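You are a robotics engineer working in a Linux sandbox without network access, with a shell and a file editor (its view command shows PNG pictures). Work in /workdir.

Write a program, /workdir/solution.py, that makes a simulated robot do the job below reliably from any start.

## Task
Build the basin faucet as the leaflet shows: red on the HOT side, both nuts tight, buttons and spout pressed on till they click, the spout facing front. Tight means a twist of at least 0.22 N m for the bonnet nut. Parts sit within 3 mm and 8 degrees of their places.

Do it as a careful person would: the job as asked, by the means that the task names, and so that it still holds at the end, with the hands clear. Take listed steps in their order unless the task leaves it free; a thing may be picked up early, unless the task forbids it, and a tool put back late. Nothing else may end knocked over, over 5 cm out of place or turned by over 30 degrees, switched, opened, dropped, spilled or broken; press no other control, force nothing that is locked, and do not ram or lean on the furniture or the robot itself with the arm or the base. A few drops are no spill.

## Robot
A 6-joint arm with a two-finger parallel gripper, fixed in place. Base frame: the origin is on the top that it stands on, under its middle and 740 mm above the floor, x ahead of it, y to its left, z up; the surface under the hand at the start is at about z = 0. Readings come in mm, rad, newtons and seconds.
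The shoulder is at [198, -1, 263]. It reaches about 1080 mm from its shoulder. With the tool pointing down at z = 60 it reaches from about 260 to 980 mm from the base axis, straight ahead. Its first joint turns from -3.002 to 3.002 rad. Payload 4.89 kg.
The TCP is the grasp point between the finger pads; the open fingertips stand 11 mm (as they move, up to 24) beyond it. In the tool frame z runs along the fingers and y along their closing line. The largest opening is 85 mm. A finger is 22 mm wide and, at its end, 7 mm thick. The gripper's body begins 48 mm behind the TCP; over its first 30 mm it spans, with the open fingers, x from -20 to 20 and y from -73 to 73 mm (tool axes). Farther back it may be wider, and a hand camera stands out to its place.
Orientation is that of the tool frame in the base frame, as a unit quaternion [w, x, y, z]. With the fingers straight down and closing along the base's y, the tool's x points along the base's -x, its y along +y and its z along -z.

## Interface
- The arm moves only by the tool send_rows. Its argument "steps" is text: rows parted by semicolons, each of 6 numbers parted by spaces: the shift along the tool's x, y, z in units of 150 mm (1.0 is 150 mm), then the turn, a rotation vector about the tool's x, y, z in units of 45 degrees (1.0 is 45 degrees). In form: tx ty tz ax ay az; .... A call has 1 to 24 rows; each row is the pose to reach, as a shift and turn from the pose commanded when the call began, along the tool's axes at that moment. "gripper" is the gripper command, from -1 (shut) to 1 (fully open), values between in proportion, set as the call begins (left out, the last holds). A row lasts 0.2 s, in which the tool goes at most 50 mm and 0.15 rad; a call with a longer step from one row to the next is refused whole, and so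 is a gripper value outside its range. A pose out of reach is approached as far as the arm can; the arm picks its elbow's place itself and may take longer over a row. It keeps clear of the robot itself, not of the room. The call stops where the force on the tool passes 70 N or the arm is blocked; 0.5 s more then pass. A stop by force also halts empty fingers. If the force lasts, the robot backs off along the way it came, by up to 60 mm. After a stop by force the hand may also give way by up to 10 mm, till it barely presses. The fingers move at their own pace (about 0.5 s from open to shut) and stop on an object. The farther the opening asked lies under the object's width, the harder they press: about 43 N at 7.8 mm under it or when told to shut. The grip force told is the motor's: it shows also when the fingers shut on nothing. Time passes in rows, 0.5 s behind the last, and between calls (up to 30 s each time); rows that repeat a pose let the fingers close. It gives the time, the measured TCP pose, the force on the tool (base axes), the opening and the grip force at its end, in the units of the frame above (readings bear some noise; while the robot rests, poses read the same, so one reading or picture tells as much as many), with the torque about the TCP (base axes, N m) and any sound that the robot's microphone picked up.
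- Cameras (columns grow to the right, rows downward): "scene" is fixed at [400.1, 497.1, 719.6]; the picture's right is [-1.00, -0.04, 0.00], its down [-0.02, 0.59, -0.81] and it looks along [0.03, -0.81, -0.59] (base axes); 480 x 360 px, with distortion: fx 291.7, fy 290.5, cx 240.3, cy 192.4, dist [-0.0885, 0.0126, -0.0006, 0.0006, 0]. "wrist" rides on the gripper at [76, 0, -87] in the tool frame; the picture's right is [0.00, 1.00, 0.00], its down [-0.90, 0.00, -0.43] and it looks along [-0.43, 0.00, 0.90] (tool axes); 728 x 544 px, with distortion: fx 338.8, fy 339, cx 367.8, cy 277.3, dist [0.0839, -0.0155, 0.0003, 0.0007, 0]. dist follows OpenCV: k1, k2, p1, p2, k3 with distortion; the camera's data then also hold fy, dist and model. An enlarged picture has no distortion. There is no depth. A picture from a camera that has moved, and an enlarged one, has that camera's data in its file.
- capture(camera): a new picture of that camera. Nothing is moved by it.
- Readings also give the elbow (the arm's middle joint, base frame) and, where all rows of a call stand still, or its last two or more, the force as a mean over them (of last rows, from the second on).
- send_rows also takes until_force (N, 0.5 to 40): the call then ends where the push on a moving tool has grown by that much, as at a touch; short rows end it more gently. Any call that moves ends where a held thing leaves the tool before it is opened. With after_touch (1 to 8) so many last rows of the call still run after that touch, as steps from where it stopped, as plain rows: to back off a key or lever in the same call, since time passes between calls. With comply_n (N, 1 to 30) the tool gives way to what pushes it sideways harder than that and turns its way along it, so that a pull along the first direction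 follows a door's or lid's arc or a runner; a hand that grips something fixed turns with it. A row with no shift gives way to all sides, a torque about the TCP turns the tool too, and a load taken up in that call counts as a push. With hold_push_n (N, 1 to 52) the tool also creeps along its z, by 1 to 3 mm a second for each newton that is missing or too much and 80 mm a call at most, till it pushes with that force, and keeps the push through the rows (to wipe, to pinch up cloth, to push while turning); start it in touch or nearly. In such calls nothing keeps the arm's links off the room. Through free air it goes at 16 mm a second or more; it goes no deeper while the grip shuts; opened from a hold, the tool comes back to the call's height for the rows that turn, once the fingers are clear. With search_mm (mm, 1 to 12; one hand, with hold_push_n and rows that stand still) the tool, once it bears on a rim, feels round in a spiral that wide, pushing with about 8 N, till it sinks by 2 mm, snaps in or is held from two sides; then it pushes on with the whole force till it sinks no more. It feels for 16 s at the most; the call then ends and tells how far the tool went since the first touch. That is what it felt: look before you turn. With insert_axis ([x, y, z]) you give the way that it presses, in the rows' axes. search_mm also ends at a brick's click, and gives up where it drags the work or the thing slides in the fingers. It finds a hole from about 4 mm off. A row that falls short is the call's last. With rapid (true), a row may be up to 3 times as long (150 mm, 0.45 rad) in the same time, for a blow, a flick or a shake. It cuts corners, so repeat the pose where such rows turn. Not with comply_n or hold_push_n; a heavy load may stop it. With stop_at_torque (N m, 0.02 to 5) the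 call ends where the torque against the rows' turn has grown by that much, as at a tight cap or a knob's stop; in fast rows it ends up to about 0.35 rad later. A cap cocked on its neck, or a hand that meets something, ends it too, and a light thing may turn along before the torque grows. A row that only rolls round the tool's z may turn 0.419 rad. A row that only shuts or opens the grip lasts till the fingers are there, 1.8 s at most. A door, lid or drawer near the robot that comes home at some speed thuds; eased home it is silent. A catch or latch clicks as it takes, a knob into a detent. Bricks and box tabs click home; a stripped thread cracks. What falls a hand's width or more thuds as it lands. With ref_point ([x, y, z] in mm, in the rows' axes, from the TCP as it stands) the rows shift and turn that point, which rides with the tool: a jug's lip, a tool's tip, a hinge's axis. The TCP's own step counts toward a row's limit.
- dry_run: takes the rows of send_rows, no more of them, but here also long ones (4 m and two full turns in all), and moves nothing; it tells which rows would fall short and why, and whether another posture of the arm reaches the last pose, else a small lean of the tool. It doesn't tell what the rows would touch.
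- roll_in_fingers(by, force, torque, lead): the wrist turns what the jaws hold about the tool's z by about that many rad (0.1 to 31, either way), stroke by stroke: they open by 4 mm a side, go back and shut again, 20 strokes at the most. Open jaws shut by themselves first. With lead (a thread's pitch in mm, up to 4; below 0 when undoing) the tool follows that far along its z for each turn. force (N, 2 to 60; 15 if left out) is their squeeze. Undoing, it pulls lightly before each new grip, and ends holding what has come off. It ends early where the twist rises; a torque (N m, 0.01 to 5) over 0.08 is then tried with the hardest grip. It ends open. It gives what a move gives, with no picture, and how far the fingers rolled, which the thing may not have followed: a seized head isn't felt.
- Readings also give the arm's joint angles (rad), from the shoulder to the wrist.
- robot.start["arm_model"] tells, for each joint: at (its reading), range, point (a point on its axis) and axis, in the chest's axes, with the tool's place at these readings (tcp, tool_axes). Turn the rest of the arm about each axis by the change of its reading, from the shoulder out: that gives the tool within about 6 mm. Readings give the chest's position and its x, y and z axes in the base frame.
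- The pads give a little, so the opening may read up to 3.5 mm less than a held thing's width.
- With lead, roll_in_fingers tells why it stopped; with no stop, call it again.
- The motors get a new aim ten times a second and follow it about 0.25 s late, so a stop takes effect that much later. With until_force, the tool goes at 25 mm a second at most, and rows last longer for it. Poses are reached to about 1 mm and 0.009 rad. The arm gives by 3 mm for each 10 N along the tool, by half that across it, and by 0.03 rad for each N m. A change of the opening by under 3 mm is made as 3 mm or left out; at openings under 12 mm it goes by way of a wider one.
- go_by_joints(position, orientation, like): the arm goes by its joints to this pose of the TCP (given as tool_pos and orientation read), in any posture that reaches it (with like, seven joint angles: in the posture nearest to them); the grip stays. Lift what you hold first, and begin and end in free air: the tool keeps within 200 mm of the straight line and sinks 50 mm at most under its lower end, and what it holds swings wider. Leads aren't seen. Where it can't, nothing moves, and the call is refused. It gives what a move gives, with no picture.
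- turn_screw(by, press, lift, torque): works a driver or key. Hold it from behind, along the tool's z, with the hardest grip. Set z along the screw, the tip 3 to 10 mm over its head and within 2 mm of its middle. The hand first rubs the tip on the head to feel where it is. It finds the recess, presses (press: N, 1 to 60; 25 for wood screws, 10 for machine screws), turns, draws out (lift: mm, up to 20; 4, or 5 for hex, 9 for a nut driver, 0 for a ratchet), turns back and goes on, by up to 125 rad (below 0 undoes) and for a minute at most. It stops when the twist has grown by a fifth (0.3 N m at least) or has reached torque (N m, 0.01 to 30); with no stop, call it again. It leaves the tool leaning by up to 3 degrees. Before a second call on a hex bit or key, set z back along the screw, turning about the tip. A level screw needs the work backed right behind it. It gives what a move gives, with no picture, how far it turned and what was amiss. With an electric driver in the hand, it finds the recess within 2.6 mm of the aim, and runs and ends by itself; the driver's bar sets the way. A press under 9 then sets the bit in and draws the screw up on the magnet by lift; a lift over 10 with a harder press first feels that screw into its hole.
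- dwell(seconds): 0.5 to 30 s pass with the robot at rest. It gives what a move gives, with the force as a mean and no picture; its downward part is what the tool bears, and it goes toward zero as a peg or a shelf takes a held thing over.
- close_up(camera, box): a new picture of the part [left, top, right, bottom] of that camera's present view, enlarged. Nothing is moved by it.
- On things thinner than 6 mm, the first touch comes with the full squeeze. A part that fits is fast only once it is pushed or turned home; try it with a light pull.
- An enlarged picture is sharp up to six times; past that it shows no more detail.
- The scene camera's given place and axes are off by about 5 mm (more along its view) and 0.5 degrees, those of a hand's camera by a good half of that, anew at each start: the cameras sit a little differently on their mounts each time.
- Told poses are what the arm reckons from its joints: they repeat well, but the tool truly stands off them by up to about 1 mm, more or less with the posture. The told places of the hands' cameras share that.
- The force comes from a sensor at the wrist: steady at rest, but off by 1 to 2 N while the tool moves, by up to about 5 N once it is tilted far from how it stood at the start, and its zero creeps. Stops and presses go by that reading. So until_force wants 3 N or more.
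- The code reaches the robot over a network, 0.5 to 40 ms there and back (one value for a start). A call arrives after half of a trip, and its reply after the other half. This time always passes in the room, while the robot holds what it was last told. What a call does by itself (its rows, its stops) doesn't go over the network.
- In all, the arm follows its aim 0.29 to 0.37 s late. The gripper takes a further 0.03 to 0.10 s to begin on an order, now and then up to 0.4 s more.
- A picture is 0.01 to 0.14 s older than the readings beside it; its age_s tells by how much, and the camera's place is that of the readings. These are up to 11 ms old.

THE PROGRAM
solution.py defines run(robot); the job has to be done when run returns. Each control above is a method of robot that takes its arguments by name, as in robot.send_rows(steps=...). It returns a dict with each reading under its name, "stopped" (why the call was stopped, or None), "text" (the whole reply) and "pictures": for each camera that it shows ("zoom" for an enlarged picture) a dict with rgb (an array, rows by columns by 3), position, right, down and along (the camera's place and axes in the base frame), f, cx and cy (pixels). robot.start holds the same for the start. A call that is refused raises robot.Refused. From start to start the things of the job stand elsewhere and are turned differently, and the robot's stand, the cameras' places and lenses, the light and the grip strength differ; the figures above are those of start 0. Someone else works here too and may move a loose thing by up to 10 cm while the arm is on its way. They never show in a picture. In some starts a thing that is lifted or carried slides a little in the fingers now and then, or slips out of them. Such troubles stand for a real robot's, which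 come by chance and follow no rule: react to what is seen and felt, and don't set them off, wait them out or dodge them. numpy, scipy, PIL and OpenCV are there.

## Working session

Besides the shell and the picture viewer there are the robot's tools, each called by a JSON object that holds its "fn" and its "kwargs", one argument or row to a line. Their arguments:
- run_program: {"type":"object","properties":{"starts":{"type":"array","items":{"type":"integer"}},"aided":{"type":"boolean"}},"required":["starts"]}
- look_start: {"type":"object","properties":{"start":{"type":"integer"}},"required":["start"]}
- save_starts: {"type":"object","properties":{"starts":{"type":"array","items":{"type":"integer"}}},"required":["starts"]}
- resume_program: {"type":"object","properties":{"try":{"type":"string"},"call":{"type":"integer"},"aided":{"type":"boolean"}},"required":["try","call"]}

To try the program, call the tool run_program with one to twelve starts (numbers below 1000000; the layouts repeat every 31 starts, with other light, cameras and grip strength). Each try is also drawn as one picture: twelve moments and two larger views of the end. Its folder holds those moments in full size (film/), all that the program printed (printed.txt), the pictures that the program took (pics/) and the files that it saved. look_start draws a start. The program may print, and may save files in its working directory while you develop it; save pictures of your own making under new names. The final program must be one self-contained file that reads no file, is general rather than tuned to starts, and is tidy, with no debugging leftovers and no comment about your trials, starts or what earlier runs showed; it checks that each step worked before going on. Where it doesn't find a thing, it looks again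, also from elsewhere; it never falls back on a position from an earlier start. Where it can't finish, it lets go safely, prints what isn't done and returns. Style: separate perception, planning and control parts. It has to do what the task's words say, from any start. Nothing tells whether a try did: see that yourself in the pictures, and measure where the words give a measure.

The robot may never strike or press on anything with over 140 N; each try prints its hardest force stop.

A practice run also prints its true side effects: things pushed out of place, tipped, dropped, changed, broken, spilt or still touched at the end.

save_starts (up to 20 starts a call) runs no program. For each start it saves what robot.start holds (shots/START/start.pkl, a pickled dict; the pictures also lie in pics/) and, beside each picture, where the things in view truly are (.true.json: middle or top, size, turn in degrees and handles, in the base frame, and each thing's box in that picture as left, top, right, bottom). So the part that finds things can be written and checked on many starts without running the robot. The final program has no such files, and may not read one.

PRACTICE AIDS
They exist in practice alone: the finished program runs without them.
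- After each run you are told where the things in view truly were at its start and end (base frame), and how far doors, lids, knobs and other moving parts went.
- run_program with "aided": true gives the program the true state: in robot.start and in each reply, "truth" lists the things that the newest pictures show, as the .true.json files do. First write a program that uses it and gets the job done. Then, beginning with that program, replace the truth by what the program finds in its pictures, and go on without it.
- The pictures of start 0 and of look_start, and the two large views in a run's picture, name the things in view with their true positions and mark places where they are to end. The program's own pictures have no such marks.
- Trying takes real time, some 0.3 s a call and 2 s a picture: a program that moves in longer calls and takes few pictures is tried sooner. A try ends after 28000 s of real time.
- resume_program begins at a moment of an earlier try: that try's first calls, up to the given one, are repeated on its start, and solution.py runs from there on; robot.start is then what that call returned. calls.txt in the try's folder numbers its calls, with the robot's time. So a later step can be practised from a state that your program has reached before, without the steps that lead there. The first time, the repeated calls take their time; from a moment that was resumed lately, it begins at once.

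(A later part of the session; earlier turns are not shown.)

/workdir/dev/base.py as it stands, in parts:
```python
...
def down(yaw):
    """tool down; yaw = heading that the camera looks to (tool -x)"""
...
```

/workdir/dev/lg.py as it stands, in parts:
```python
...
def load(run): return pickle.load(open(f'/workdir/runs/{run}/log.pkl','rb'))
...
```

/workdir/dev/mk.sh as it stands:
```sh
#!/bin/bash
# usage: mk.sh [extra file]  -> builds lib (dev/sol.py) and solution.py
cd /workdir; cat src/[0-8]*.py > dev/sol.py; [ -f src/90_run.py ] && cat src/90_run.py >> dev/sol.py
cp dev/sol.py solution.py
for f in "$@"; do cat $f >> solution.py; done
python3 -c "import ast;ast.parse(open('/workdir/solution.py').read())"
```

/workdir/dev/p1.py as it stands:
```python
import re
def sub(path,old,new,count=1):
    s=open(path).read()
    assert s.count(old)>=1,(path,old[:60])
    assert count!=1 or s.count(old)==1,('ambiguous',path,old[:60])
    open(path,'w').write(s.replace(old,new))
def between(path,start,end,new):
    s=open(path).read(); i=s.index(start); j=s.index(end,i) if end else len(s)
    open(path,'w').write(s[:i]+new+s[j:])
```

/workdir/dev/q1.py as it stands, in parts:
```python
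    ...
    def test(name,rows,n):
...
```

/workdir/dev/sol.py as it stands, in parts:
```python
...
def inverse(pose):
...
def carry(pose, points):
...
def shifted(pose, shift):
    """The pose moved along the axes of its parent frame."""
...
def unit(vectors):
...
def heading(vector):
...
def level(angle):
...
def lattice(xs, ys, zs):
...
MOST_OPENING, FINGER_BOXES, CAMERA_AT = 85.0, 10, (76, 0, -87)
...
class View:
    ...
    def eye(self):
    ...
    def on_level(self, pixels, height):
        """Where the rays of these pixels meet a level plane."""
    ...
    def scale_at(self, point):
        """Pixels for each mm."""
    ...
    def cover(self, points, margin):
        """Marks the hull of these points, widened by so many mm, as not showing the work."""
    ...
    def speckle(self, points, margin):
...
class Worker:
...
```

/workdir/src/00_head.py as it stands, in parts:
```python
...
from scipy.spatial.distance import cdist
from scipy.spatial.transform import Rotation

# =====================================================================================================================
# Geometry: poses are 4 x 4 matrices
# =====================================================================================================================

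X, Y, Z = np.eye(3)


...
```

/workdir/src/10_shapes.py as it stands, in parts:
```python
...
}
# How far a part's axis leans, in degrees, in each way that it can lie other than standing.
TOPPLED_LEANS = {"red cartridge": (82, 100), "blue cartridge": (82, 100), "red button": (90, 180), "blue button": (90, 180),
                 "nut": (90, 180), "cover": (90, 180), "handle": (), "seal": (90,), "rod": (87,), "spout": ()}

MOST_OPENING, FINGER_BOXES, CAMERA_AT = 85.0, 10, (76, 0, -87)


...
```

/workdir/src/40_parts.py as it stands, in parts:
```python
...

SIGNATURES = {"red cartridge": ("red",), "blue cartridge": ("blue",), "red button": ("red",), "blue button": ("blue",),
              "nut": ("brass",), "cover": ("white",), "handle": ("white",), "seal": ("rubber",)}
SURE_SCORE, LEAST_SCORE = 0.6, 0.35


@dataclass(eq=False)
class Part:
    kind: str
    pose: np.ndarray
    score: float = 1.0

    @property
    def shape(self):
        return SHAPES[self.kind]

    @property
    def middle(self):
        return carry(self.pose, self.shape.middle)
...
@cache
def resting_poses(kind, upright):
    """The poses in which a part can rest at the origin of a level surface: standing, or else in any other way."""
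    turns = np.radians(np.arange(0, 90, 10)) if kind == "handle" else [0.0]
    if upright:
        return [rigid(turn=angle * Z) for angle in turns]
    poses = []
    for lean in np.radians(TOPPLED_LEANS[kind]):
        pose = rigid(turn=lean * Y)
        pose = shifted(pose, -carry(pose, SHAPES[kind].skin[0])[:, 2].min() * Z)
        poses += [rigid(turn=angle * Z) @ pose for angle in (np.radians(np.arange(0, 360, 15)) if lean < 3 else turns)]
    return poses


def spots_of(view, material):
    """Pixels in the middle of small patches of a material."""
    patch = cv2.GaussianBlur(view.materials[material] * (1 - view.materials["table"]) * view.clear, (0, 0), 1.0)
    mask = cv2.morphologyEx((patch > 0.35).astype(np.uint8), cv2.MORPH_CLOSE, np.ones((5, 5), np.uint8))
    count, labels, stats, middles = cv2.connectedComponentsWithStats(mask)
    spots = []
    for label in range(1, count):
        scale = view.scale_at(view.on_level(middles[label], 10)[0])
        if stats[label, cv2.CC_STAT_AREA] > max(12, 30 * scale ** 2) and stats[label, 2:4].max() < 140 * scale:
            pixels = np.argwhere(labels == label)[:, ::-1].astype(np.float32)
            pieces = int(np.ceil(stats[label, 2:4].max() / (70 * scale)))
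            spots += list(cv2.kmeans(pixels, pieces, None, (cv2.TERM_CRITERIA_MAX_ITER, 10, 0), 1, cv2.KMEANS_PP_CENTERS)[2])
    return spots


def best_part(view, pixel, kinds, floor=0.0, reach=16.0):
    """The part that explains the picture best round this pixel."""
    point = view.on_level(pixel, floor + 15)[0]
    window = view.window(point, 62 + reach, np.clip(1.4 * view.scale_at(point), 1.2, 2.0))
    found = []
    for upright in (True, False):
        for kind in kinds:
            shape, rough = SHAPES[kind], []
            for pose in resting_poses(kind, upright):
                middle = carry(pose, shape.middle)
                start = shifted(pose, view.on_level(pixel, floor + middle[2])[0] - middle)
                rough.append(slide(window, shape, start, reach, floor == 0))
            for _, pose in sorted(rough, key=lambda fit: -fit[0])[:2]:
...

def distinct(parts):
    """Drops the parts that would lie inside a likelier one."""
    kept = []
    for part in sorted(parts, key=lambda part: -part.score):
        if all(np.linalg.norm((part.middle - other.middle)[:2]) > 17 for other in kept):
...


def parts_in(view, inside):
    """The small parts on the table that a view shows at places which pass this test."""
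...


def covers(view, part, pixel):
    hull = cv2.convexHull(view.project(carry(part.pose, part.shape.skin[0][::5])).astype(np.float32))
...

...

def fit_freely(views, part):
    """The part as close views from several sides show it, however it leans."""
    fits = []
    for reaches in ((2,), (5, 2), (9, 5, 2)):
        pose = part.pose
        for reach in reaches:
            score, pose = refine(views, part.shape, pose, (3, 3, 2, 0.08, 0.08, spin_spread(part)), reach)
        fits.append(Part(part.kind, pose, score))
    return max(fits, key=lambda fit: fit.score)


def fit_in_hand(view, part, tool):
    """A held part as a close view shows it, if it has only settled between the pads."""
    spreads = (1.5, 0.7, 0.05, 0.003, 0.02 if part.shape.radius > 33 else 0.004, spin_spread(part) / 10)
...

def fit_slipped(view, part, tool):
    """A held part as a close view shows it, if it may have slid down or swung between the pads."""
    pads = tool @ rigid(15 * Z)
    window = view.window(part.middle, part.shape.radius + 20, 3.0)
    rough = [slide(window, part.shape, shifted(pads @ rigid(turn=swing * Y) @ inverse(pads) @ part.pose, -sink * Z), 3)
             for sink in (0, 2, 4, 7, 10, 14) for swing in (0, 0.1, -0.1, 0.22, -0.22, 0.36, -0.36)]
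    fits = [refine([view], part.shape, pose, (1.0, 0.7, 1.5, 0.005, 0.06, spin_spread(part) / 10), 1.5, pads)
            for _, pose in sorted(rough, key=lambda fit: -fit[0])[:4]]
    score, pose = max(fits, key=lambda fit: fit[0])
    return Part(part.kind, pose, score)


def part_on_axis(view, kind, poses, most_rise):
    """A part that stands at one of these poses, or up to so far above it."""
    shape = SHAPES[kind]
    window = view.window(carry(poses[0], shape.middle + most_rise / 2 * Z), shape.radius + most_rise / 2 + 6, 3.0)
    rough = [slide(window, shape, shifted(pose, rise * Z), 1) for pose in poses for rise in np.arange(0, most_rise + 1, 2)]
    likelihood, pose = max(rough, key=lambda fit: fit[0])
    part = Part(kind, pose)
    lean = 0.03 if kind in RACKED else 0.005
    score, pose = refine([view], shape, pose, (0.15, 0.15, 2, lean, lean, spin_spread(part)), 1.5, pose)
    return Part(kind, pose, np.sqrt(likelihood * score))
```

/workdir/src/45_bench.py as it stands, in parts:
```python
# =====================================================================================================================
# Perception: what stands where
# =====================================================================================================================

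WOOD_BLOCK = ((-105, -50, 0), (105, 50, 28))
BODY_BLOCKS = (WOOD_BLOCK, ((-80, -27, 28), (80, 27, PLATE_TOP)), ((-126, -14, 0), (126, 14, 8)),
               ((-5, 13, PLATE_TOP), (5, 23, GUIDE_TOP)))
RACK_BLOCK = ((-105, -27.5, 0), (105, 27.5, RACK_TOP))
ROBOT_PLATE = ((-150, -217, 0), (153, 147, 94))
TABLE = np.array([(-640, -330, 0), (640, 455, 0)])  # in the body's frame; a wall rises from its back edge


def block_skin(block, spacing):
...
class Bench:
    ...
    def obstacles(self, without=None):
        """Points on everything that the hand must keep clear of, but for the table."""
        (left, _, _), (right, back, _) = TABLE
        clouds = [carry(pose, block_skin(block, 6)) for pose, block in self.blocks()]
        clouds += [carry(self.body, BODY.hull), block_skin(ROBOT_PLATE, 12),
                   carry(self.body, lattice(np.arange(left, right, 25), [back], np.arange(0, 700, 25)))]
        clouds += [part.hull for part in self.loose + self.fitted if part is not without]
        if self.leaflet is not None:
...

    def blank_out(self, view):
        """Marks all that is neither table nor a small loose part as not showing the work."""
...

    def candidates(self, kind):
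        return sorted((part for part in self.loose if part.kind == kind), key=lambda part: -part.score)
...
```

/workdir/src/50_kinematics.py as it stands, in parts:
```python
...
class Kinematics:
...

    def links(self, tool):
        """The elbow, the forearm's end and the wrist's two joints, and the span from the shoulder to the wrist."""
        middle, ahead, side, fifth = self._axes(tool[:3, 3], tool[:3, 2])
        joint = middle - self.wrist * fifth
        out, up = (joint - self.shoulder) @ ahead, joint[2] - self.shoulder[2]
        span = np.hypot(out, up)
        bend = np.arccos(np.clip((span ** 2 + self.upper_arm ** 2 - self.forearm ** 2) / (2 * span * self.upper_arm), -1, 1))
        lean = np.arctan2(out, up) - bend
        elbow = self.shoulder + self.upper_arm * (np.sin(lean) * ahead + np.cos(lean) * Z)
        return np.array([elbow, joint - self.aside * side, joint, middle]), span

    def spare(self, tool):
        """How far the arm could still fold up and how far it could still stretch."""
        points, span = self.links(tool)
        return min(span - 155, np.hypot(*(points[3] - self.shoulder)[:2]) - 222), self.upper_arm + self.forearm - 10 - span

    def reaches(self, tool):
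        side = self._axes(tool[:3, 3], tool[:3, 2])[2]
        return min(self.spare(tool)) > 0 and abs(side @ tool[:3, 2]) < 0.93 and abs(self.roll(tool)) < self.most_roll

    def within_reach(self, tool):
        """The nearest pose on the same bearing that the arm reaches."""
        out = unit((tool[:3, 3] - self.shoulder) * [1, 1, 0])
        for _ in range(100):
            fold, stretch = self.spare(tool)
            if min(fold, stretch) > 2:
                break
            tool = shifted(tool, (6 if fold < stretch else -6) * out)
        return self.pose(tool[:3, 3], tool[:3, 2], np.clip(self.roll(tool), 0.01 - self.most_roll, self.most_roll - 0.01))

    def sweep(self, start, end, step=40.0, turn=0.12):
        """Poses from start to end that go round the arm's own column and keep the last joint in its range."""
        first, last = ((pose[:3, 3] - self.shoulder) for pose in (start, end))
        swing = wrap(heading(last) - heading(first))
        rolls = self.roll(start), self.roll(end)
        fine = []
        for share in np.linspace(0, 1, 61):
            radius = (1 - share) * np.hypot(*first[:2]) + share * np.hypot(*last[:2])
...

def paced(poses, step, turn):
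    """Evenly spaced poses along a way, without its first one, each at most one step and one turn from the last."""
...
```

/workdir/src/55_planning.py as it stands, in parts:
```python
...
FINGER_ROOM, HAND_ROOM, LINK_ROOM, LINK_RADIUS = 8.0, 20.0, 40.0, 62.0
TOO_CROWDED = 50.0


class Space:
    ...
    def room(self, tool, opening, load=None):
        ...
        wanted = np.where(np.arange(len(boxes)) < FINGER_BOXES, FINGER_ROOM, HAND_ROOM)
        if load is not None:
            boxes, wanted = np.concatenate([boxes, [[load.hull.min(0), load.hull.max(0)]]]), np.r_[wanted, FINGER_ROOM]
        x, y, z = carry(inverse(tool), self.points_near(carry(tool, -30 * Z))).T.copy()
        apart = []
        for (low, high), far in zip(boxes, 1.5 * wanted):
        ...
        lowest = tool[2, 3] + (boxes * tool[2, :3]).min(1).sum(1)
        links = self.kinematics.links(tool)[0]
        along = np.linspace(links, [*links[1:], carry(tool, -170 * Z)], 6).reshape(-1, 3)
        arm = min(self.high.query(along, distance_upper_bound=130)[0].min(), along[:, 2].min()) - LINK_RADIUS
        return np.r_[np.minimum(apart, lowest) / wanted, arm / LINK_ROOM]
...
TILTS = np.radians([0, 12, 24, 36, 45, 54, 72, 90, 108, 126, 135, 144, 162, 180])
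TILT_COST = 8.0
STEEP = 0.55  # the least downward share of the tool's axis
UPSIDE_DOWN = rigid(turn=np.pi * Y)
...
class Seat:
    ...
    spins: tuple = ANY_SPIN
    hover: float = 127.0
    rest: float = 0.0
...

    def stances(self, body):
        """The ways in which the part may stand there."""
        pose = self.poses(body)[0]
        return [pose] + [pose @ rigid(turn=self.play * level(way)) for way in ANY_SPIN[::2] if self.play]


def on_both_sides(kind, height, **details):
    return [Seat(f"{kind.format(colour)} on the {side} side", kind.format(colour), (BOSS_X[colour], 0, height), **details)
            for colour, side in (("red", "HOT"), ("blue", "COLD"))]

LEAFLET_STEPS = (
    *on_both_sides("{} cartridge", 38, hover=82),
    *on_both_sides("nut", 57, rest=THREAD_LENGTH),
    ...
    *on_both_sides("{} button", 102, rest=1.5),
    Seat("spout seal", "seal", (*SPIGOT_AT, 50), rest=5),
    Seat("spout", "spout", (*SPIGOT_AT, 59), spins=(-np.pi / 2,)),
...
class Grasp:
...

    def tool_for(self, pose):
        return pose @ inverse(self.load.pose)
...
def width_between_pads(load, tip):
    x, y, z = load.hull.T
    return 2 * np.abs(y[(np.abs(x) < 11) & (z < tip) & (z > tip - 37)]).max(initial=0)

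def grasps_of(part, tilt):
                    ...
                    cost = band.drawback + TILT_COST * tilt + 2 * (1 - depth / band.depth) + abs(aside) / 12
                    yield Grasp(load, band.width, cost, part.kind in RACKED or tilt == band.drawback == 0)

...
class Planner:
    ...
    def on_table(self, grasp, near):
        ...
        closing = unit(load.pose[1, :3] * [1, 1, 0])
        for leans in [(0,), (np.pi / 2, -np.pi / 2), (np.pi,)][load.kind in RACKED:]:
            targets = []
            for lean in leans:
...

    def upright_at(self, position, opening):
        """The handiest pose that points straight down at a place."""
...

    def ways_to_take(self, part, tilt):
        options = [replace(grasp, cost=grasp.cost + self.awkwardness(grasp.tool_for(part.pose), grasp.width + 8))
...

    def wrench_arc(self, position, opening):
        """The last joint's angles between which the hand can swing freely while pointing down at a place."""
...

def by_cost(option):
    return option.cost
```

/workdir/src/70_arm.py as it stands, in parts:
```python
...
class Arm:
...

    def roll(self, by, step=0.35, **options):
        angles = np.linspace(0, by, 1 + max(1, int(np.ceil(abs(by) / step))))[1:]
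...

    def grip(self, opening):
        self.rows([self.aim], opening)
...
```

```bash
cd /workdir; cat runs/027_start28/printed.txt | tail -3; python - <<'EOF'
import pickle,re,collections
o=pickle.load(open('runs/027_start28/map.pkl','rb'))
print(o[0]); print(o[200]); 
reasons=collections.Counter()
T={}
for b,roll,z,t in o:
    m=re.search(r'rows? (\d+)',t or '')
    T[b,roll,z]=(340-8*(int(m[1])-2)+8 if m else 0)
    reasons[re.sub(r'[-\d\.]+','#',t or '')[:150]]+=1
for r,c in reasons.most_common(8): print(c,r)
for b in sorted({k[0] for k in T}):
    print(b,' | '.join(' '.join(f"{T[b,roll,z]:3d}" for z in (25,60,95,130,180,250,360)) for roll in (0,1.57,-1.57,2.8)))
EOF
```

```text
[[-2.97, 2.97], [-1.66, 1.95], [0.0, 0.0], [0.03, 2.86], [-1.15, 4.76], [-2.97, 2.97], [-3.05, 3.05]]
(-100, 0, 25, "row 1, 2, 3, 4, 5, 6, 7, 8, 9, 10, 11, 12, 13, 14, 15, 16, 17, 18, 19, 20, 21, 22, 23 (row 1: the arm would meet the robot's body; short by 375.0 mm and 0.122 rad; no clear posture reaches the last pose from here)")
(0, 0, 180, "row 17, 18, 19, 20, 21, 22, 23 (row 17: the arm would meet the robot's body; short by 7.0 mm and 0.017 rad; no clear posture reaches the last pose from here; it does with the tool turned by [-0.332, 0.401, 0.0] rad about the base axes)")
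57 row #, #, #, #, #, #, #, #, #, #, #, # (row #: the arm would meet the robot's body; short by # mm and # rad; no clear posture reaches the last pose fr
54 row #, #, #, #, #, #, #, #, #, #, #, #, # (row #: the arm would meet the robot's body; short by # mm and # rad; no clear posture reaches the last pose
52 row #, #, #, #, #, #, #, #, #, #, #, #, #, # (row #: the arm would meet the robot's body; short by # mm and # rad; no clear posture reaches the last p
45 
40 row #, #, #, #, #, #, #, #, #, # (row #: the arm would meet the robot's body; short by # mm and # rad; no clear posture reaches the last pose from her
38 row #, #, #, #, # (row #: the arm would meet the robot's body; short by # mm and # rad; no clear posture reaches the last pose from here; it does with
35 row #, #, #, #, #, #, #, #, #, #, #, #, #, #, #, #, #, #, #, #, #, # (row #: the arm would meet the robot's body; short by # mm and # rad; no clear po
23 row #, #, #, #, #, #, #, #, #, #, #, #, #, #, #, #, #, #, #, #, #, #, # (row #: the arm would meet the robot's body; short by # mm and # rad; no clear
-100 356 356 356 356 356 356 356 | 356 356 356 356 356 356 356 | 356 356 356 356 356 356 356 | 356 356 356 356 356 356 356
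-90 348 348 348 348 348 348 348 | 348 348 348 348 348 348 348 | 348 348 348 348 348 348 348 | 348 348 348 348 348 348 348
-75 284 276 268 252 228 188   0 | 300 300 284 252 212 212   0 | 300 300 284 252 212 212   0 | 284 276 268 252 196   0   0
-60 284 276 268 252 228 188   0 | 284 276 268 252 212 212   0 | 284 276 268 252 212 212   0 | 284 276 268 252 196   0   0
-45 284 276 268 252 228 188   0 | 284 276 268 252 212 212   0 | 284 276 268 252 212 212   0 | 284 276 268 252 204   0   0
-30 284 276 268 252 228 188   0 | 284 276 268 252 212 212   0 | 284 276 268 252 212 212   0 | 284 276 268 252 204   0   0
-15 284 276 268 252 228 188   0 | 284 276 268 252 212 212   0 | 284 276 268 252 212 212   0 | 284 276 268 252 204   0   0
0 284 276 268 252 228 188   0 | 284 276 268 252 212 212   0 | 284 276 268 252 212 212   0 | 284 276 268 252 204   0   0
15 284 276 268 252 228 188   0 | 284 276 268 252 212 212   0 | 284 276 268 252 212 212   0 | 284 276 268 252 204   0   0
30 284 276 268 252 228 188   0 | 284 276 268 252 212 212   0 | 284 276 268 252 212 212   0 | 284 276 268 252 196   0   0
45 284 276 268 252 228 188   0 | 284 276 268 252 212 212   0 | 284 276 268 252 212 212   0 | 284 276 268 252 196   0   0
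60 284 276 268 252 228 332 348 | 284 276 268 252 212 332 348 | 284 276 268 252 212 332 348 | 284 276 268 252 196 332 348
75 284 276 268 268 316 348 348 | 284 276 268 268 316 348 348 | 284 276 268 268 316 348 348 | 284 276 268 260 316 348 348
90 284 276 268 268 316 348 348 | 284 276 268 268 316 348 348 | 284 276 268 268 316 348 348 | 284 276 268 268 316 348 348
100 284 276 268 276 324 348 348 | 284 276 268 276 324 348 348 | 284 276 268 276 324 348 348 | 284 276 268 276 324 348 348
```

```bash
cd /workdir/dev; python - <<'EOF'
from vis import *
Ls=pickle.load(open('layouts.pkl','rb'))
print(type(Ls)); k=list(Ls)[0] if isinstance(Ls,dict) else 0
print(k, str(Ls[k])[:900])
EOF
ls /workdir/shots | tr '\n' ' '
```

```text
<class 'dict'>
0 (array([[   1.,    0.,    0.,  564.],
       [   0.,    1.,    0., -268.],
       [   0.,    0.,    1.,    0.],
       [   0.,    0.,    0.,    1.]]), [{'name': 'valve cartridge', 'centre': [609.0, -323.0, 38.0], 'size': [25.0, 25.0, 74.0], 'yaw': 36.0, 'tilt': 7, 'foot_top_z': [-1.0, 76.0], 'box': [185, 200, 193, 212]}, {'name': 'trim cover', 'centre': [640.0, -164.0, 17.0], 'size': [45.0, 45.0, 34.0], 'yaw': 74.0, 'tilt': 0, 'foot_top_z': [0.0, 34.0], 'box': [164, 237, 179, 253]}, {'name': 'cross handle', 'centre': [332.0, -367.0, 9.0], 'size': [57.0, 57.0, 18.0], 'yaw': -95.0, 'tilt': 0, 'foot_top_z': [0.0, 18.0], 'box': [257, 203, 271, 214]}, {'name': 'valve cartridge', 'centre': [869.0, -200.0, 37.0], 'size': [25.0, 25.0, 74.0], 'yaw': -72.0, 'tilt': 0, 'foot_top_z': [0.0, 74.0], 'box': [103, 221, 113, 239]}, {'name': 'trim cover', 'centre': [438.0, -461.0, 17.0], 'size': [45.0, 45.
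0 1 10 11 12 13 14 15 16 17 18 19 2 20 21 22 23 24 25 26 27 28 29 3 30 4 5 6 7 8 9 
```

```bash
cd /workdir/dev; python - <<'EOF'
from vis import *
Ls=pickle.load(open('layouts.pkl','rb'))
for k in sorted(Ls):
    B,T=Ls[k]; sh=np.array([60,0,0])
    rb=[np.hypot(*(carry(B,(x,0,0))-sh)[:2]) for x in (-52,0,52)]
    near=[(t['name'][-6:],int(np.hypot(t['centre'][0]-60,t['centre'][1])),int(np.degrees(np.arctan2(t['centre'][1],t['centre'][0]-60)))) for t in T if t['name']!='leaflet']
    print(k,'body r',np.round(rb).astype(int),'brg',int(np.degrees(heading(B[:3,3]-sh))),'yaw',int(np.degrees(heading(B[:3,0]))),'n',len(near),[n for n in near if n[1]<300 or n[1]>920 or abs(n[2])>78])
EOF
```

```text
0 body r [525 571 617] brg -28 yaw 0 n 13 []
1 body r [533 485 438] brg -24 yaw 180 n 13 [('handle', 272, -41)]
2 body r [606 556 507] brg -26 yaw 170 n 13 []
3 body r [610 560 511] brg -27 yaw 170 n 13 [(' cover', 260, -44)]
4 body r [599 549 500] brg -27 yaw 170 n 13 [('handle', 275, -60)]
5 body r [507 459 412] brg -33 yaw 170 n 13 [(' cover', 464, -83)]
6 body r [518 563 610] brg -26 yaw 0 n 12 [('t seal', 954, -15)]
7 body r [560 510 460] brg -16 yaw 180 n 14 [('handle', 259, -32)]
8 body r [514 466 419] brg -32 yaw 170 n 14 [(' cover', 268, -33), ('handle', 360, -80), ('t seal', 922, -14)]
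9 body r [603 556 511] brg -26 yaw 180 n 14 []
10 body r [503 549 597] brg -25 yaw 0 n 11 [('t seal', 996, -30)]
11 body r [614 567 521] brg -27 yaw 180 n 12 []
12 body r [507 556 605] brg -20 yaw -40 n 14 [('et nut', 259, -35)]
13 body r [422 377 334] brg -41 yaw 170 n 13 [(' cover', 249, -48), (' cover', 274, -89), ('handle', 444, -92)]
14 body r [508 464 422] brg -34 yaw 180 n 14 [('tridge', 925, -13), ('handle', 302, -95)]
15 body r [433 475 519] brg -34 yaw 0 n 13 [(' cover', 303, -93), (' cover', 235, -49)]
16 body r [630 581 532] brg 70 yaw -90 n 13 [('tridge', 838, 92), (' cover', 488, 79), ('et nut', 772, 81), ('et nut', 833, 83)]
17 body r [600 553 507] brg -26 yaw 180 n 13 []
18 body r [514 559 605] brg -21 yaw -50 n 14 [(' cover', 935, -20), ('et nut', 274, -12)]
19 body r [433 475 519] brg -34 yaw 0 n 13 [('handle', 388, -83)]
20 body r [422 464 508] brg -34 yaw 0 n 10 [(' cover', 421, -79), (' cover', 288, -42)]
21 body r [519 564 610] brg -28 yaw 0 n 11 [(' cover', 296, -42)]
22 body r [599 553 508] brg -28 yaw 180 n 12 []
23 body r [422 464 508] brg -34 yaw 0 n 11 [('handle', 266, -63)]
24 body r [599 549 500] brg -27 yaw 170 n 13 []
25 body r [310 265 224] brg 6 yaw -140 n 12 [(' cover', 295, 34), ('handle', 256, -39)]
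26 body r [599 553 508] brg -28 yaw 180 n 12 []
27 body r [499 548 598] brg -20 yaw -40 n 14 [('et nut', 272, 2)]
28 body r [330 297 269] brg -3 yaw -130 n 12 [(' cover', 286, 26), ('handle', 215, -34)]
29 body r [507 459 412] brg -33 yaw 170 n 12 [('handle', 280, -72), (' cover', 240, -37)]
30 body r [599 549 500] brg -27 yaw 170 n 13 []
```

```bash
cd /workdir; grep calib runs/015_start25/trace.txt | cut -c1-200; cp -r src /tmp/src_018; cat > dev/e1.py <<'EOF'
import sys; sys.path.insert(0,'/workdir/dev')
from p1 import *
K='/workdir/src/50_kinematics.py'
sub(K,'''# =====================================================================================================================


class Kinematics''','''# =====================================================================================================================

LEAST_SPAN, LEAST_RADIUS, POST_DISTANCE = 160.0, 230.0, 114.0  # nearer than these, the arm meets the robot itself


class Kinematics''')
between(K,'    def links(self, tool):','    def sweep(','''    def links(self, tool):
        """The corners of the arm's centre line from the shoulder to the hand, and the span from shoulder to wrist."""
        middle, ahead, side, fifth = self._axes(tool[:3, 3], tool[:3, 2])
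        joint = middle - self.wrist * fifth
        out, up = (joint - self.shoulder) @ ahead, joint[2] - self.shoulder[2]
        span = np.hypot(out, up)
        cosine = (span ** 2 + self.upper_arm ** 2 - self.forearm ** 2) / (2 * span * self.upper_arm)
        lean = np.arctan2(out, up) - np.arccos(np.clip(cosine, -1, 1))
        elbow, aside = self.shoulder + self.upper_arm * (np.sin(lean) * ahead + np.cos(lean) * Z), self.aside * side
        return np.array([self.shoulder + aside, elbow + aside, elbow, joint - aside, joint, middle,
                         carry(tool, -170 * Z)]), span

    def spare(self, tool):
        """How much farther the arm could fold up, stretch out, and go towards the post."""
        corners, span = self.links(tool)
        line = np.linspace(corners[:-1], corners[1:], 7).reshape(-1, 3)
        from_post = np.linalg.norm(np.vstack([line, carry(tool, [0 * Z, CAMERA_AT])])[:, :2] - POST_AT, axis=1)
        return (min(span - LEAST_SPAN, np.hypot(*(corners[5] - self.shoulder)[:2]) - LEAST_RADIUS),
                self.upper_arm + self.forearm - 10 - span,
                min(from_post[:-2].min() - POST_DISTANCE, from_post[-2:].min() - POST_RADIUS - 30, corners[5, 0] - POST_AT[0]))

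    def reaches(self, tool):
        side = self._axes(tool[:3, 3], tool[:3, 2])[2]
        return min(self.spare(tool)) > 0 and abs(side @ tool[:3, 2]) < 0.93 and abs(self.roll(tool)) < self.most_roll

    def within_reach(self, tool):
        """A pose near this one that the arm reaches."""
        for _ in range(150):
            spares, out = self.spare(tool), unit((tool[:3, 3] - self.shoulder) * [1, 1, 0])
            if min(spares) > 0:
                break
            tool = shifted(tool, 5 * (out, -out, unit(out + 1.3 * X))[np.argmin(spares)])
        return self.pose(tool[:3, 3], tool[:3, 2], np.clip(self.roll(tool), 0.01 - self.most_roll, self.most_roll - 0.01))

''')
between(K,'        fine = []\n','def paced(','''        between = []
        for share in np.linspace(0, 1, 31)[1:-1]:
            radius = (1 - share) * np.hypot(*first[:2]) + share * np.hypot(*last[:2])
            height = (1 - share) * first[2] + share * last[2]
            between.append(self.within_reach(self.pose(
                self.shoulder + radius * level(heading(first) + share * swing) + height * Z,
                (1 - share) * start[:3, 2] + share * end[:3, 2], (1 - share) * rolls[0] + share * rolls[1])))
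        return paced([start, *between, end], step, turn)


''')
B='/workdir/src/45_bench.py'
sub(B,"ROBOT_PLATE = ((-150, -217, 0), (153, 147, 94))\n","ROBOT_PLATE = ((-150, -217, 0), (153, 147, 94))\nPOST_AT, POST_RADIUS = np.array([-96.0, -174.0]), 48.0  # the post that stands on the robot's plate\n")
sub(B,"  # in the body's frame; a wall rises from its back edge\n","  # in the body's frame; a wall rises from its back edge\nSHELF_FRONT, SHELF_HEIGHT = 270.0, 725.0\n")
sub(B,'''                   carry(self.body, lattice(np.arange(left, right, 25), [back], np.arange(0, 700, 25)))]
''','''                   np.array([(*POST_AT, z) + POST_RADIUS * level(angle)
                             for z in range(100, 500, 15) for angle in np.arange(0, 6.2, 0.3)]),
                   carry(self.body, lattice(along, [back], np.arange(0, SHELF_HEIGHT, 25))),
                   carry(self.body, lattice(along, np.arange(SHELF_FRONT, back, 25), [SHELF_HEIGHT]))]
''')
sub(B,"        (left, _, _), (right, back, _) = TABLE\n","        along, back = np.arange(*TABLE[:, 0], 25), TABLE[1, 1]\n")
P='/workdir/src/55_planning.py'
sub(P,'''        links = self.kinematics.links(tool)[0]
        along = np.linspace(links, [*links[1:], carry(tool, -170 * Z)], 6).reshape(-1, 3)
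''','''        corners = self.kinematics.links(tool)[0]
        along = np.linspace(corners[1:-1], corners[2:], 6).reshape(-1, 3)
''')
EOF
python dev/e1.py; dev/mk.sh; cd dev; cat > t10.py <<'EOF'
from vis import *
import re
kin=Kinematics(pickle.load(open('/workdir/shots/28/start.pkl','rb')))
o=pickle.load(open('../runs/027_start28/map.pkl','rb')); T={}
for b,roll,z,t in o:
    m=re.search(r'rows? (\d+)',t or ''); T[b,roll,z]=(340-8*(int(m[1])-2)+8 if m else 0)
sh=kin.shoulder*[1,1,0]
for b in (-100,-90,-75,-45,0,45,60,75,90,100):
    d=level(np.radians(b)); s=[]
    for roll in (0,1.57):
        row=[]
        for z in (25,60,95,130,180,250,360):
            rs=[r for r in range(600,160,-2) if not kin.reaches(kin.pose(sh+r*d+z*Z,-Z,roll))]
            row.append(f"{rs[0] if rs else 0:3d}/{T[b,roll,z]:3d}")
        s.append(' '.join(row))
    print(b,' | '.join(s))
EOF
python t10.py
```

```text
-100 600/356 600/356 600/356 600/356 600/356 600/356 600/356 | 600/356 600/356 600/356 600/356 600/356 600/356 600/356
-90 544/348 574/348 596/348 600/348 596/348 600/348 592/348 | 544/348 574/348 596/348 600/348 596/348 600/348 592/348
-75 292/284 288/276 276/268 254/252 230/228 230/188 230/  0 | 292/300 288/300 276/284 254/252 230/212 230/212 230/  0
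-45 292/284 288/276 276/268 254/252 230/228 230/188 230/  0 | 292/284 288/276 276/268 254/252 230/212 230/212 230/  0
0 292/284 288/276 276/268 254/252 230/228 230/188 230/  0 | 292/284 288/276 276/268 254/252 230/212 230/212 230/  0
45 292/284 288/276 276/268 254/252 230/228 230/188 358/  0 | 292/284 288/276 276/268 254/252 230/212 230/212 358/  0
60 292/284 288/276 276/268 260/252 308/228 352/332 386/348 | 292/284 288/276 276/268 260/252 308/212 352/332 386/348
75 292/284 288/276 276/268 268/268 312/316 356/348 390/348 | 292/284 288/276 276/268 268/268 312/316 356/348 390/348
90 292/284 288/276 276/268 272/268 320/316 366/348 406/348 | 292/284 288/276 276/268 272/268 320/316 366/348 406/348
100 292/284 288/276 276/268 280/276 332/324 382/348 424/348 | 292/284 288/276 276/268 280/276 332/324 382/348 424/348grep: runs/015_start25/trace.txt: No such file or directory
```

```bash
cd /workdir/dev; python - <<'EOF'
from lg import *
L=load('018_start26'); last={}
for e in L:
    if e['n']<315 or not e['truth']: continue
    B=e['bench']['body']
    for t in e['truth']:
        if t['name']=='cross handle':
            p=carry(inverse(B),t['centre']); k=round(p[0]/52)
            if abs(p[1])<10 and last.get(k)!=(t['yaw'],t['foot_top_z'][0]): print(e['n'],k,t['yaw'],t['foot_top_z']); last[k]=(t['yaw'],t['foot_top_z'][0])
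EOF
cat ../src/30_overhead.py | grep -n "def \|RACKED"; sed -n 1,150p ../src/10_shapes.py | grep -n "class \|def "
```

```text
319 -1 90.0 [84.0, 102.0]
332 1 -180.0 [127.0, 145.0]
339 1 -180.0 [84.0, 102.0]
665 -1 78.0 [84.0, 102.0]
23:def on_leaflet(xs, shares):
41:    def __init__(self, views, middle, radius, cell):
47:    def layer(self, material, height):
60:    def find(self, pattern, headings, allowed, count=1):
82:    def near(self, material, height, radius, share):
88:def body_guesses(views):
96:def find_body(view, near):
104:    def lettering(pose):
115:def find_leaflet(views, body):
123:def find_rack(views, middle, radius, body):
6:class Turned:
10:    def __init__(self, *profile, pose=None):
26:    def contains(self, points):
31:    def _along(self, index, spacing):
36:    def _ring(radius, spacing):
40:    def outline(self, eye, spacing):
64:    def skin(self, spacing):
78:class Pipe:
81:    def __init__(self, path, radius):
84:    def _axis(self, spacing):
90:    def contains(self, points):
97:    def outline(self, eye, spacing):
102:    def skin(self, spacing):
110:class Slab:
113:    def __init__(self, length, width, bottom, top, material, rounding=0):
117:    def contains(self, points):
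121:    def outline(self, eye, spacing):
127:    def skin(self, spacing):
132:class Shape:
135:    def __init__(self, *solids, spacing=1.2):
139:    def skin(self):
146:    def hull(self):
```

```bash
cd /workdir; cat > dev/e2.py <<'EOF'
import sys; sys.path.insert(0,'/workdir/dev')
from p1 import *
S='/workdir/src/10_shapes.py'
between(S,'# How far a part\'s axis leans','MOST_OPENING, FINGER_BOXES','''# How far a part's axis leans, in degrees, in each way that it can lie other than standing.
TOPPLED_LEANS = {"red cartridge": (82, 100), "blue cartridge": (82, 100), "red button": (90, 180),
                 "blue button": (90, 180), "nut": (90, 180), "cover": (90, 180), "handle": (), "seal": (90,),
                 "rod": (87.5,), "spout": (91.5, -91.5)}

''')
Q='/workdir/src/40_parts.py'
between(Q,'SIGNATURES = ','SURE_SCORE','''SIGNATURES = {"red": ("red cartridge", "red button"), "blue": ("blue cartridge", "blue button"),
              "white": ("cover", "handle"), "brass": ("nut",), "rubber": ("seal",), "any": ("spout", "rod")}
SMALL_KINDS = tuple(kind for kind in SHAPES if kind not in RACKED)
''')
between(Q,'@cache\ndef resting_poses','def distinct','''@cache
def resting_poses(kind, upright):
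    """The poses in which a part can rest at the origin of a level surface: standing, or else in any other way."""
    turns = np.radians(np.arange(0, 90, 10)) if kind == "handle" else [0.0]
    if upright:
        return [] if kind in RACKED else [rigid(turn=angle * Z) for angle in turns]
    poses, headings = [], np.radians(np.arange(0, 360, 6 if kind in RACKED else 15))
    for lean in np.radians(TOPPLED_LEANS[kind]):
        pose = rigid(turn=lean * X)
        pose = shifted(pose, -carry(pose, SHAPES[kind].skin[0])[:, 2].min() * Z)
        poses += [rigid(turn=angle * Z) @ pose for angle in (headings if lean < 3 else turns)]
    return poses


def spots_of(view, material):
    """Pixels in the middle of small patches of a material."""
    patch = cv2.GaussianBlur(view.materials[material] * (1 - view.materials["table"]) * view.clear, (0, 0), 1.0)
    mask = cv2.morphologyEx((patch > 0.35).astype(np.uint8), cv2.MORPH_CLOSE, np.ones((5, 5), np.uint8))
    count, labels, stats, middles = cv2.connectedComponentsWithStats(mask)
    spots = []
    for label in range(1, count):
        scale = view.scale_at(view.on_level(middles[label], 10)[0])
        length = stats[label, 2:4].max() / scale
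        if stats[label, cv2.CC_STAT_AREA] > max(12, 30 * scale ** 2) and length < (200 if material == "any" else 140):
            pixels = np.argwhere(labels == label)[:, ::-1].astype(np.float32)
            pieces = 1 if material == "any" else int(np.ceil(length / 70))
            spots += list(cv2.kmeans(pixels, pieces, None, (cv2.TERM_CRITERIA_MAX_ITER, 10, 0), 1,
                                     cv2.KMEANS_PP_CENTERS)[2])
    return spots


def best_part(view, pixel, kinds, floor):
    """The part on a surface of this height that explains the picture best round this pixel."""
    point = view.on_level(pixel, floor + 15)[0]
    reach, size, finest = (55, 110, 1.2) if kinds[0] in RACKED else (16, 62, 2.0)
    window = view.window(point, size + reach, np.clip(1.4 * view.scale_at(point), 1.2, finest))
    found = []
    for upright in (True, False):
        for kind in kinds:
            shape, rough = SHAPES[kind], []
            for pose in resting_poses(kind, upright):
                middle = carry(pose, shape.middle)
                start = shifted(pose, view.on_level(pixel, floor + middle[2])[0] - middle)
                rough.append(slide(window, shape, start, reach, floor == 0))
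            for _, pose in sorted(rough, key=lambda fit: -fit[0])[:2]:
                pose = refine([window], shape, pose, (2, 2, 0.01, 1e-4, 1e-4, 0.1), 2.5)[1]
                score = slide(window, shape, pose, 0.5, floor == 0)[0]
                found.append(Part(kind, pose, score if upright else 0.9 * score))
        if any(part.score > SURE_SCORE for part in found):
            break
    return max(found, key=by_score)


def by_score(part):
    return part.score


''')
between(Q,'def parts_in(','def covers(','''def parts_in(view, kinds, inside, floor=0.0):
    """The parts of these kinds that a view shows on a level surface, at places which pass this test."""
    found = []
    for material, signed in SIGNATURES.items():
        wanted = [kind for kind in signed if kind in kinds]
        for pixel in spots_of(view, material) if wanted else ():
            if inside(view.on_level(pixel, floor + 10)[0]) and not any(covers(view, part, pixel) for part in found):
                found.append(best_part(view, pixel, wanted, floor))
    return distinct([part for part in found if part.score > LEAST_SCORE])


''')
sub(Q,'sorted(parts, key=lambda part: -part.score)','sorted(parts, key=by_score, reverse=True)')
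between(Q,'def fit_freely(','def fit_in_hand(','''def fit_freely(views, part):
    """The part as close views from several sides show it, however it leans. If it was taken to stand straight, a
    lean has to fit clearly better."""
    fits = []
    for lean, reaches in product((0.08, 1e-4) if part.lean < 0.01 else (0.08,), ((2,), (5, 2), (9, 5, 2))):
        pose = part.pose
        for reach in reaches:
            score, pose = refine(views, part.shape, pose, (3, 3, 2, lean, lean, spin_spread(part)), reach)
        fits.append((score - lean, Part(part.kind, pose, score)))
    return max(fits, key=lambda fit: fit[0])[1]


''')
between(Q,'def fit_slipped(',None,'''def fit_slipped(view, part, tool):
    """A held part as a close view shows it, if it may have slid down or swung between the pads."""
    pads, shape = tool @ rigid(15 * Z), part.shape
    window = view.window(part.middle, shape.radius + 35, 2.5)
    swung = [pads @ rigid(turn=swing * Y) @ inverse(pads) @ part.pose for swing in np.linspace(-0.48, 0.48, 9)]
    rough = [slide(window, shape, shifted(pose, -sink * Z), 3)
             for pose in swung for sink in np.arange(-3, min(shape.radius, 40), 3)]
    fits = []
    for likelihood, pose in sorted(rough, key=lambda fit: -fit[0])[:5]:
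        score, pose = refine([view], shape, pose, (1.0, 0.7, 1.5, 0.005, 0.06, spin_spread(part) / 10), 1.5, pads)
        fits.append(Part(part.kind, pose, np.sqrt(likelihood * score)))
    return max(fits, key=by_score)


def part_on_axis(views, kind, poses, most_rise):
    """A part that stands at one of these poses or up to so far above it, as the two best of these views show it."""
    shape = SHAPES[kind]
    middle = carry(poses[0], shape.middle + most_rise / 2 * Z)
    windows = [view.window(middle, shape.radius + most_rise / 2 + 6, 3.0) for view in views]
    poses = [shifted(pose, rise * Z) for pose in poses for rise in np.arange(0, most_rise + 1, 2)]
    likelihoods = np.array([[slide(window, shape, pose, 1)[0] for window in windows] for pose in poses])
    best = np.sort(likelihoods)[:, -2:].mean(1).argmax()
    chosen, pose = np.argsort(likelihoods[best])[-2:], poses[best]
    lean = 0.03 if kind in RACKED else 0.005
    spreads = (0.5, 0.5, 2, lean, lean, spin_spread(Part(kind, pose)))
    score, pose = refine([views[index] for index in chosen], shape, pose, spreads, 1.5, pose)
    return Part(kind, pose, np.sqrt(likelihoods[best, chosen].mean() * score))


''')
B='/workdir/src/45_bench.py'
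between(B,'    def blank_out(self, view):','    def candidates(','''    def racked(self):
        return [part for part in self.loose if part.kind in RACKED and part.lean < 0.5]

    def missing_from_rack(self):
        return [kind for kind in RACKED if all(part.kind != kind for part in self.fitted + self.racked())]

    def without_known_parts(self, view):
        view = view.copy()
        for part in self.fitted + self.racked():
            view.speckle(part.hull, 3)
        view.speckle(carry(self.body, BODY.hull[BODY.hull[:, 2] > PLATE_TOP + 1]), 3)
        if self.leaflet is not None:
            view.cover(carry(self.leaflet, leaflet_skin()), 4)
        return view

    def update(self, view, middle, radius):
        """Takes in what a view shows of the parts on the table round a place."""
        def inside(point):
            return (self.on_table(point) and np.linalg.norm((point - middle)[:2]) < radius
                    and angle_between(view.eye - point, Z) < 0.95)

        view = self.without_known_parts(view)
        for pose, block in self.blocks() + [(np.eye(4), ROBOT_PLATE)]:
            view.cover(carry(pose, block_skin(block, 30)), 1)
        for part in self.loose:
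            part.score *= 0.9
        found = parts_in(view, [*SMALL_KINDS, *self.missing_from_rack()], inside)
        self.loose = distinct([part for part in self.loose if not has_gone(view, part)] + found)

    def update_tops(self, view, kind):
        """Takes in the parts of a kind that have come to lie on the faucet's body or on the rack."""
        view = self.without_known_parts(view)
        for pose, (low, high) in self.blocks():
            def inside(point):
                local = carry(inverse(pose), point)[:2]
                return (local > low[:2]).all() and (local < high[:2]).all()

            self.loose = distinct(self.loose + parts_in(view, [kind], inside, high[2]))

    def update_rack(self, views, middle, radius):
        """Finds the rack, and the spout and the rod as far as they stand on it."""
        rack = find_rack(views, middle, radius, self.body)
        if rack is not None:
            former, expected = self.racked(), [part.kind for part in self.racked()] if self.rack is not None else RACKED
            found = [part_on_rack(views, kind, rack) for kind in RACKED if all(part.kind != kind for part in self.fitted)]
            self.rack, self.loose = rack, [part for part in self.loose if part not in former]
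            self.loose += [part for part in found if part.kind in expected or part.score > 0.4]

''')
sub(B,'key=lambda part: -part.score)','key=by_score, reverse=True)')

P='/workdir/src/55_planning.py'
sub(P,'''        if load is not None:
            boxes, wanted = np.concatenate([boxes, [[load.hull.min(0), load.hull.max(0)]]]), np.r_[wanted, FINGER_ROOM]
''','''        if load is not None:
            hull = np.vstack([load.hull, load.hull - SAG * tool[2, :3]])
            boxes, wanted = np.concatenate([boxes, [[hull.min(0), hull.max(0)]]]), np.r_[wanted, FINGER_ROOM]
''')
sub(P,'TOO_CROWDED = 50.0\n','SAG = 22.0  # room for a load that slides down in the fingers\nTOO_CROWDED = 50.0\n')
sub(P,'TILT_COST = 8.0\n','FITTING_TILTS = TILTS[:3]\nTILT_COST = 8.0\n')
sub(P,'hover: float = 127.0','hover: float = 145.0')
sub(P,'38, hover=82)','38, hover=98)')
sub(P,'rest=5),','rest=17),')
between(P,'    def stances(self, body):','def on_both_sides','''    def stances(self, body):
        """The ways in which the part may stand there."""
        pose = self.poses(body)[0]
        leaning = [pose @ rigid(turn=self.play * level(way)) for way in ANY_SPIN[::2] if self.play]
        turned = [pose @ rigid(turn=spin * Z) for spin in np.radians(np.arange(6, 90, 6)) if self.spins is QUARTERS]
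        return [pose, *leaning, *turned]


''')
between(P,'@dataclass\nclass Grasp:','    def tool_for','''@dataclass
class Grasp:
    """A part as it sits in the tool's frame, its width there, whether it can be fitted from this grasp, the opening
    with which the hand comes for it, and the opening that the fingers closed to."""
    load: Part
    width: float
    cost: float
    can_fit: bool
    opening: float = MOST_OPENING
    closed_to: float = 0.0

''')
sub(P,'    return 2 * np.abs(y[(np.abs(x) < 11) & (z < tip) & (z > tip - 37)]).max(initial=0)',
 '    return 2 * np.abs(y[(np.abs(x) < 11) & (np.abs(y) < 40) & (z < tip) & (z > tip - 37)]).max(initial=0)')
sub(P,'''                    yield Grasp(load, band.width, cost, part.kind in RACKED or tilt == band.drawback == 0)''',
'''                    can_fit = part.kind in RACKED or tilt in FITTING_TILTS and not band.drawback
                    yield Grasp(load, band.width, cost, can_fit)


def leaning_hands(reach):
    """The tool's poses with a point so far along it at the origin: straight down, and then leaning ever more."""
    for tilt in FITTING_TILTS:
        yield [rigid(turn=lean * Y) @ UPSIDE_DOWN @ rigid(-reach * Z) for lean in {tilt, -tilt}]''')
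sub(P,'''        for leans in [(0,), (np.pi / 2, -np.pi / 2), (np.pi,)][load.kind in RACKED:]:
''','''        standing, lying = (0,), (np.pi / 2, -np.pi / 2)
        for leans in (lying, standing) if load.kind in RACKED else (standing, lying, (np.pi,)):
''')
between(P,'    def upright_at(','    def ways_to_take','''    def fingertips_at(self, point, opening):
        """The handiest pose with the fingertips at a point, pointing down as straight as the arm can."""
        for hands in leaning_hands(fingertip(opening)):
            tools = [rigid(point, spin * Z) @ hand for spin in ANY_SPIN for hand in hands]
            tools = [tool for tool in tools if self.kinematics.reaches(shifted(tool, -20 * Z))]
            if tools:
                return min(tools, key=lambda tool: self.awkwardness(tool, opening))
        raise Setback("the place is out of reach")

''')
between(P,'    def wrench_arc(','def by_cost','''    def stroke(self, point, reach, opening):
        """The pose from which the hand can swing farthest and most freely clockwise round the vertical through a
        point that lies so far along it, and the angle of that swing."""
        angles, options = np.linspace(0, 2 * np.pi, 63, endpoint=False), []
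        for hands in leaning_hands(reach):
            for hand in hands:
                tools = [rigid(point, -angle * Z) @ hand for angle in angles]
                costs = np.tile([self.space.crowding([tool, shifted(tool, -6 * Z)], opening) for tool in tools], 2)
                options += [(costs[first:first + steps + 1].max() - 2.5 * angles[steps], tools[first], angles[steps])
                            for steps in range(5, 26) for first in range(len(angles))]
            cost, tool, angle = min(options, key=lambda option: option[0])
            if cost < 0:
                break
        if cost > TOO_CROWDED / 2:
            raise Setback("there is no room to swing the hand")
        return tool, angle


''')
H='/workdir/src/00_head.py'
sub(H,'''from scipy.spatial.transform import Rotation

''','''from scipy.spatial.transform import Rotation


class Setback(Exception):
    """A step didn't go as planned."""


''')
A='/workdir/src/70_arm.py'
between(A,'    def roll(self, by','    def grip(','''    def swing(self, point, angle, **options):
        """Turns the tool clockwise round the vertical through a point."""
        straight = self.aim[2, 2] < -0.9995
        axis = self.aim if straight else frame(X, -Z, point)
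        angles = np.linspace(0, angle, 1 + max(1, int(np.ceil(abs(angle) / (0.35 if straight else 0.14)))))[1:]
        return self.follow([axis @ rigid(turn=step * Z) @ inverse(axis) @ self.aim for step in angles], **options)

    def push(self, poses, force, **options):
        """Goes through the poses while pushing straight down."""
        self.rows(poses, hold_push_n=force, insert_axis=[float(share) for share in -self.aim[2, :3]], **options)

    def twist_about(self, point):
        """The torque on the tool about the vertical through a point."""
        return float(self.moment[2] + np.cross(self.pose[:3, 3] - point, self.force)[2])

''')
EOF
python dev/e2.py; grep -n "QUARTERS\b" src/55_planning.py | head
```

```text
80:QUARTERS = tuple(np.radians([0, 90, 180, 270]))
107:        turned = [pose @ rigid(turn=spin * Z) for spin in np.radians(np.arange(6, 90, 6)) if self.spins is QUARTERS]
120:    *on_both_sides("handle", 84, spins=QUARTERS),
144:    "handle": (Band((0, 0, 9.5), 37, 6.5, tuple(np.add(QUARTERS, np.pi / 4))),
145:               Band((0, 0, 9.5), 57, 6.5, QUARTERS, 3)),
```

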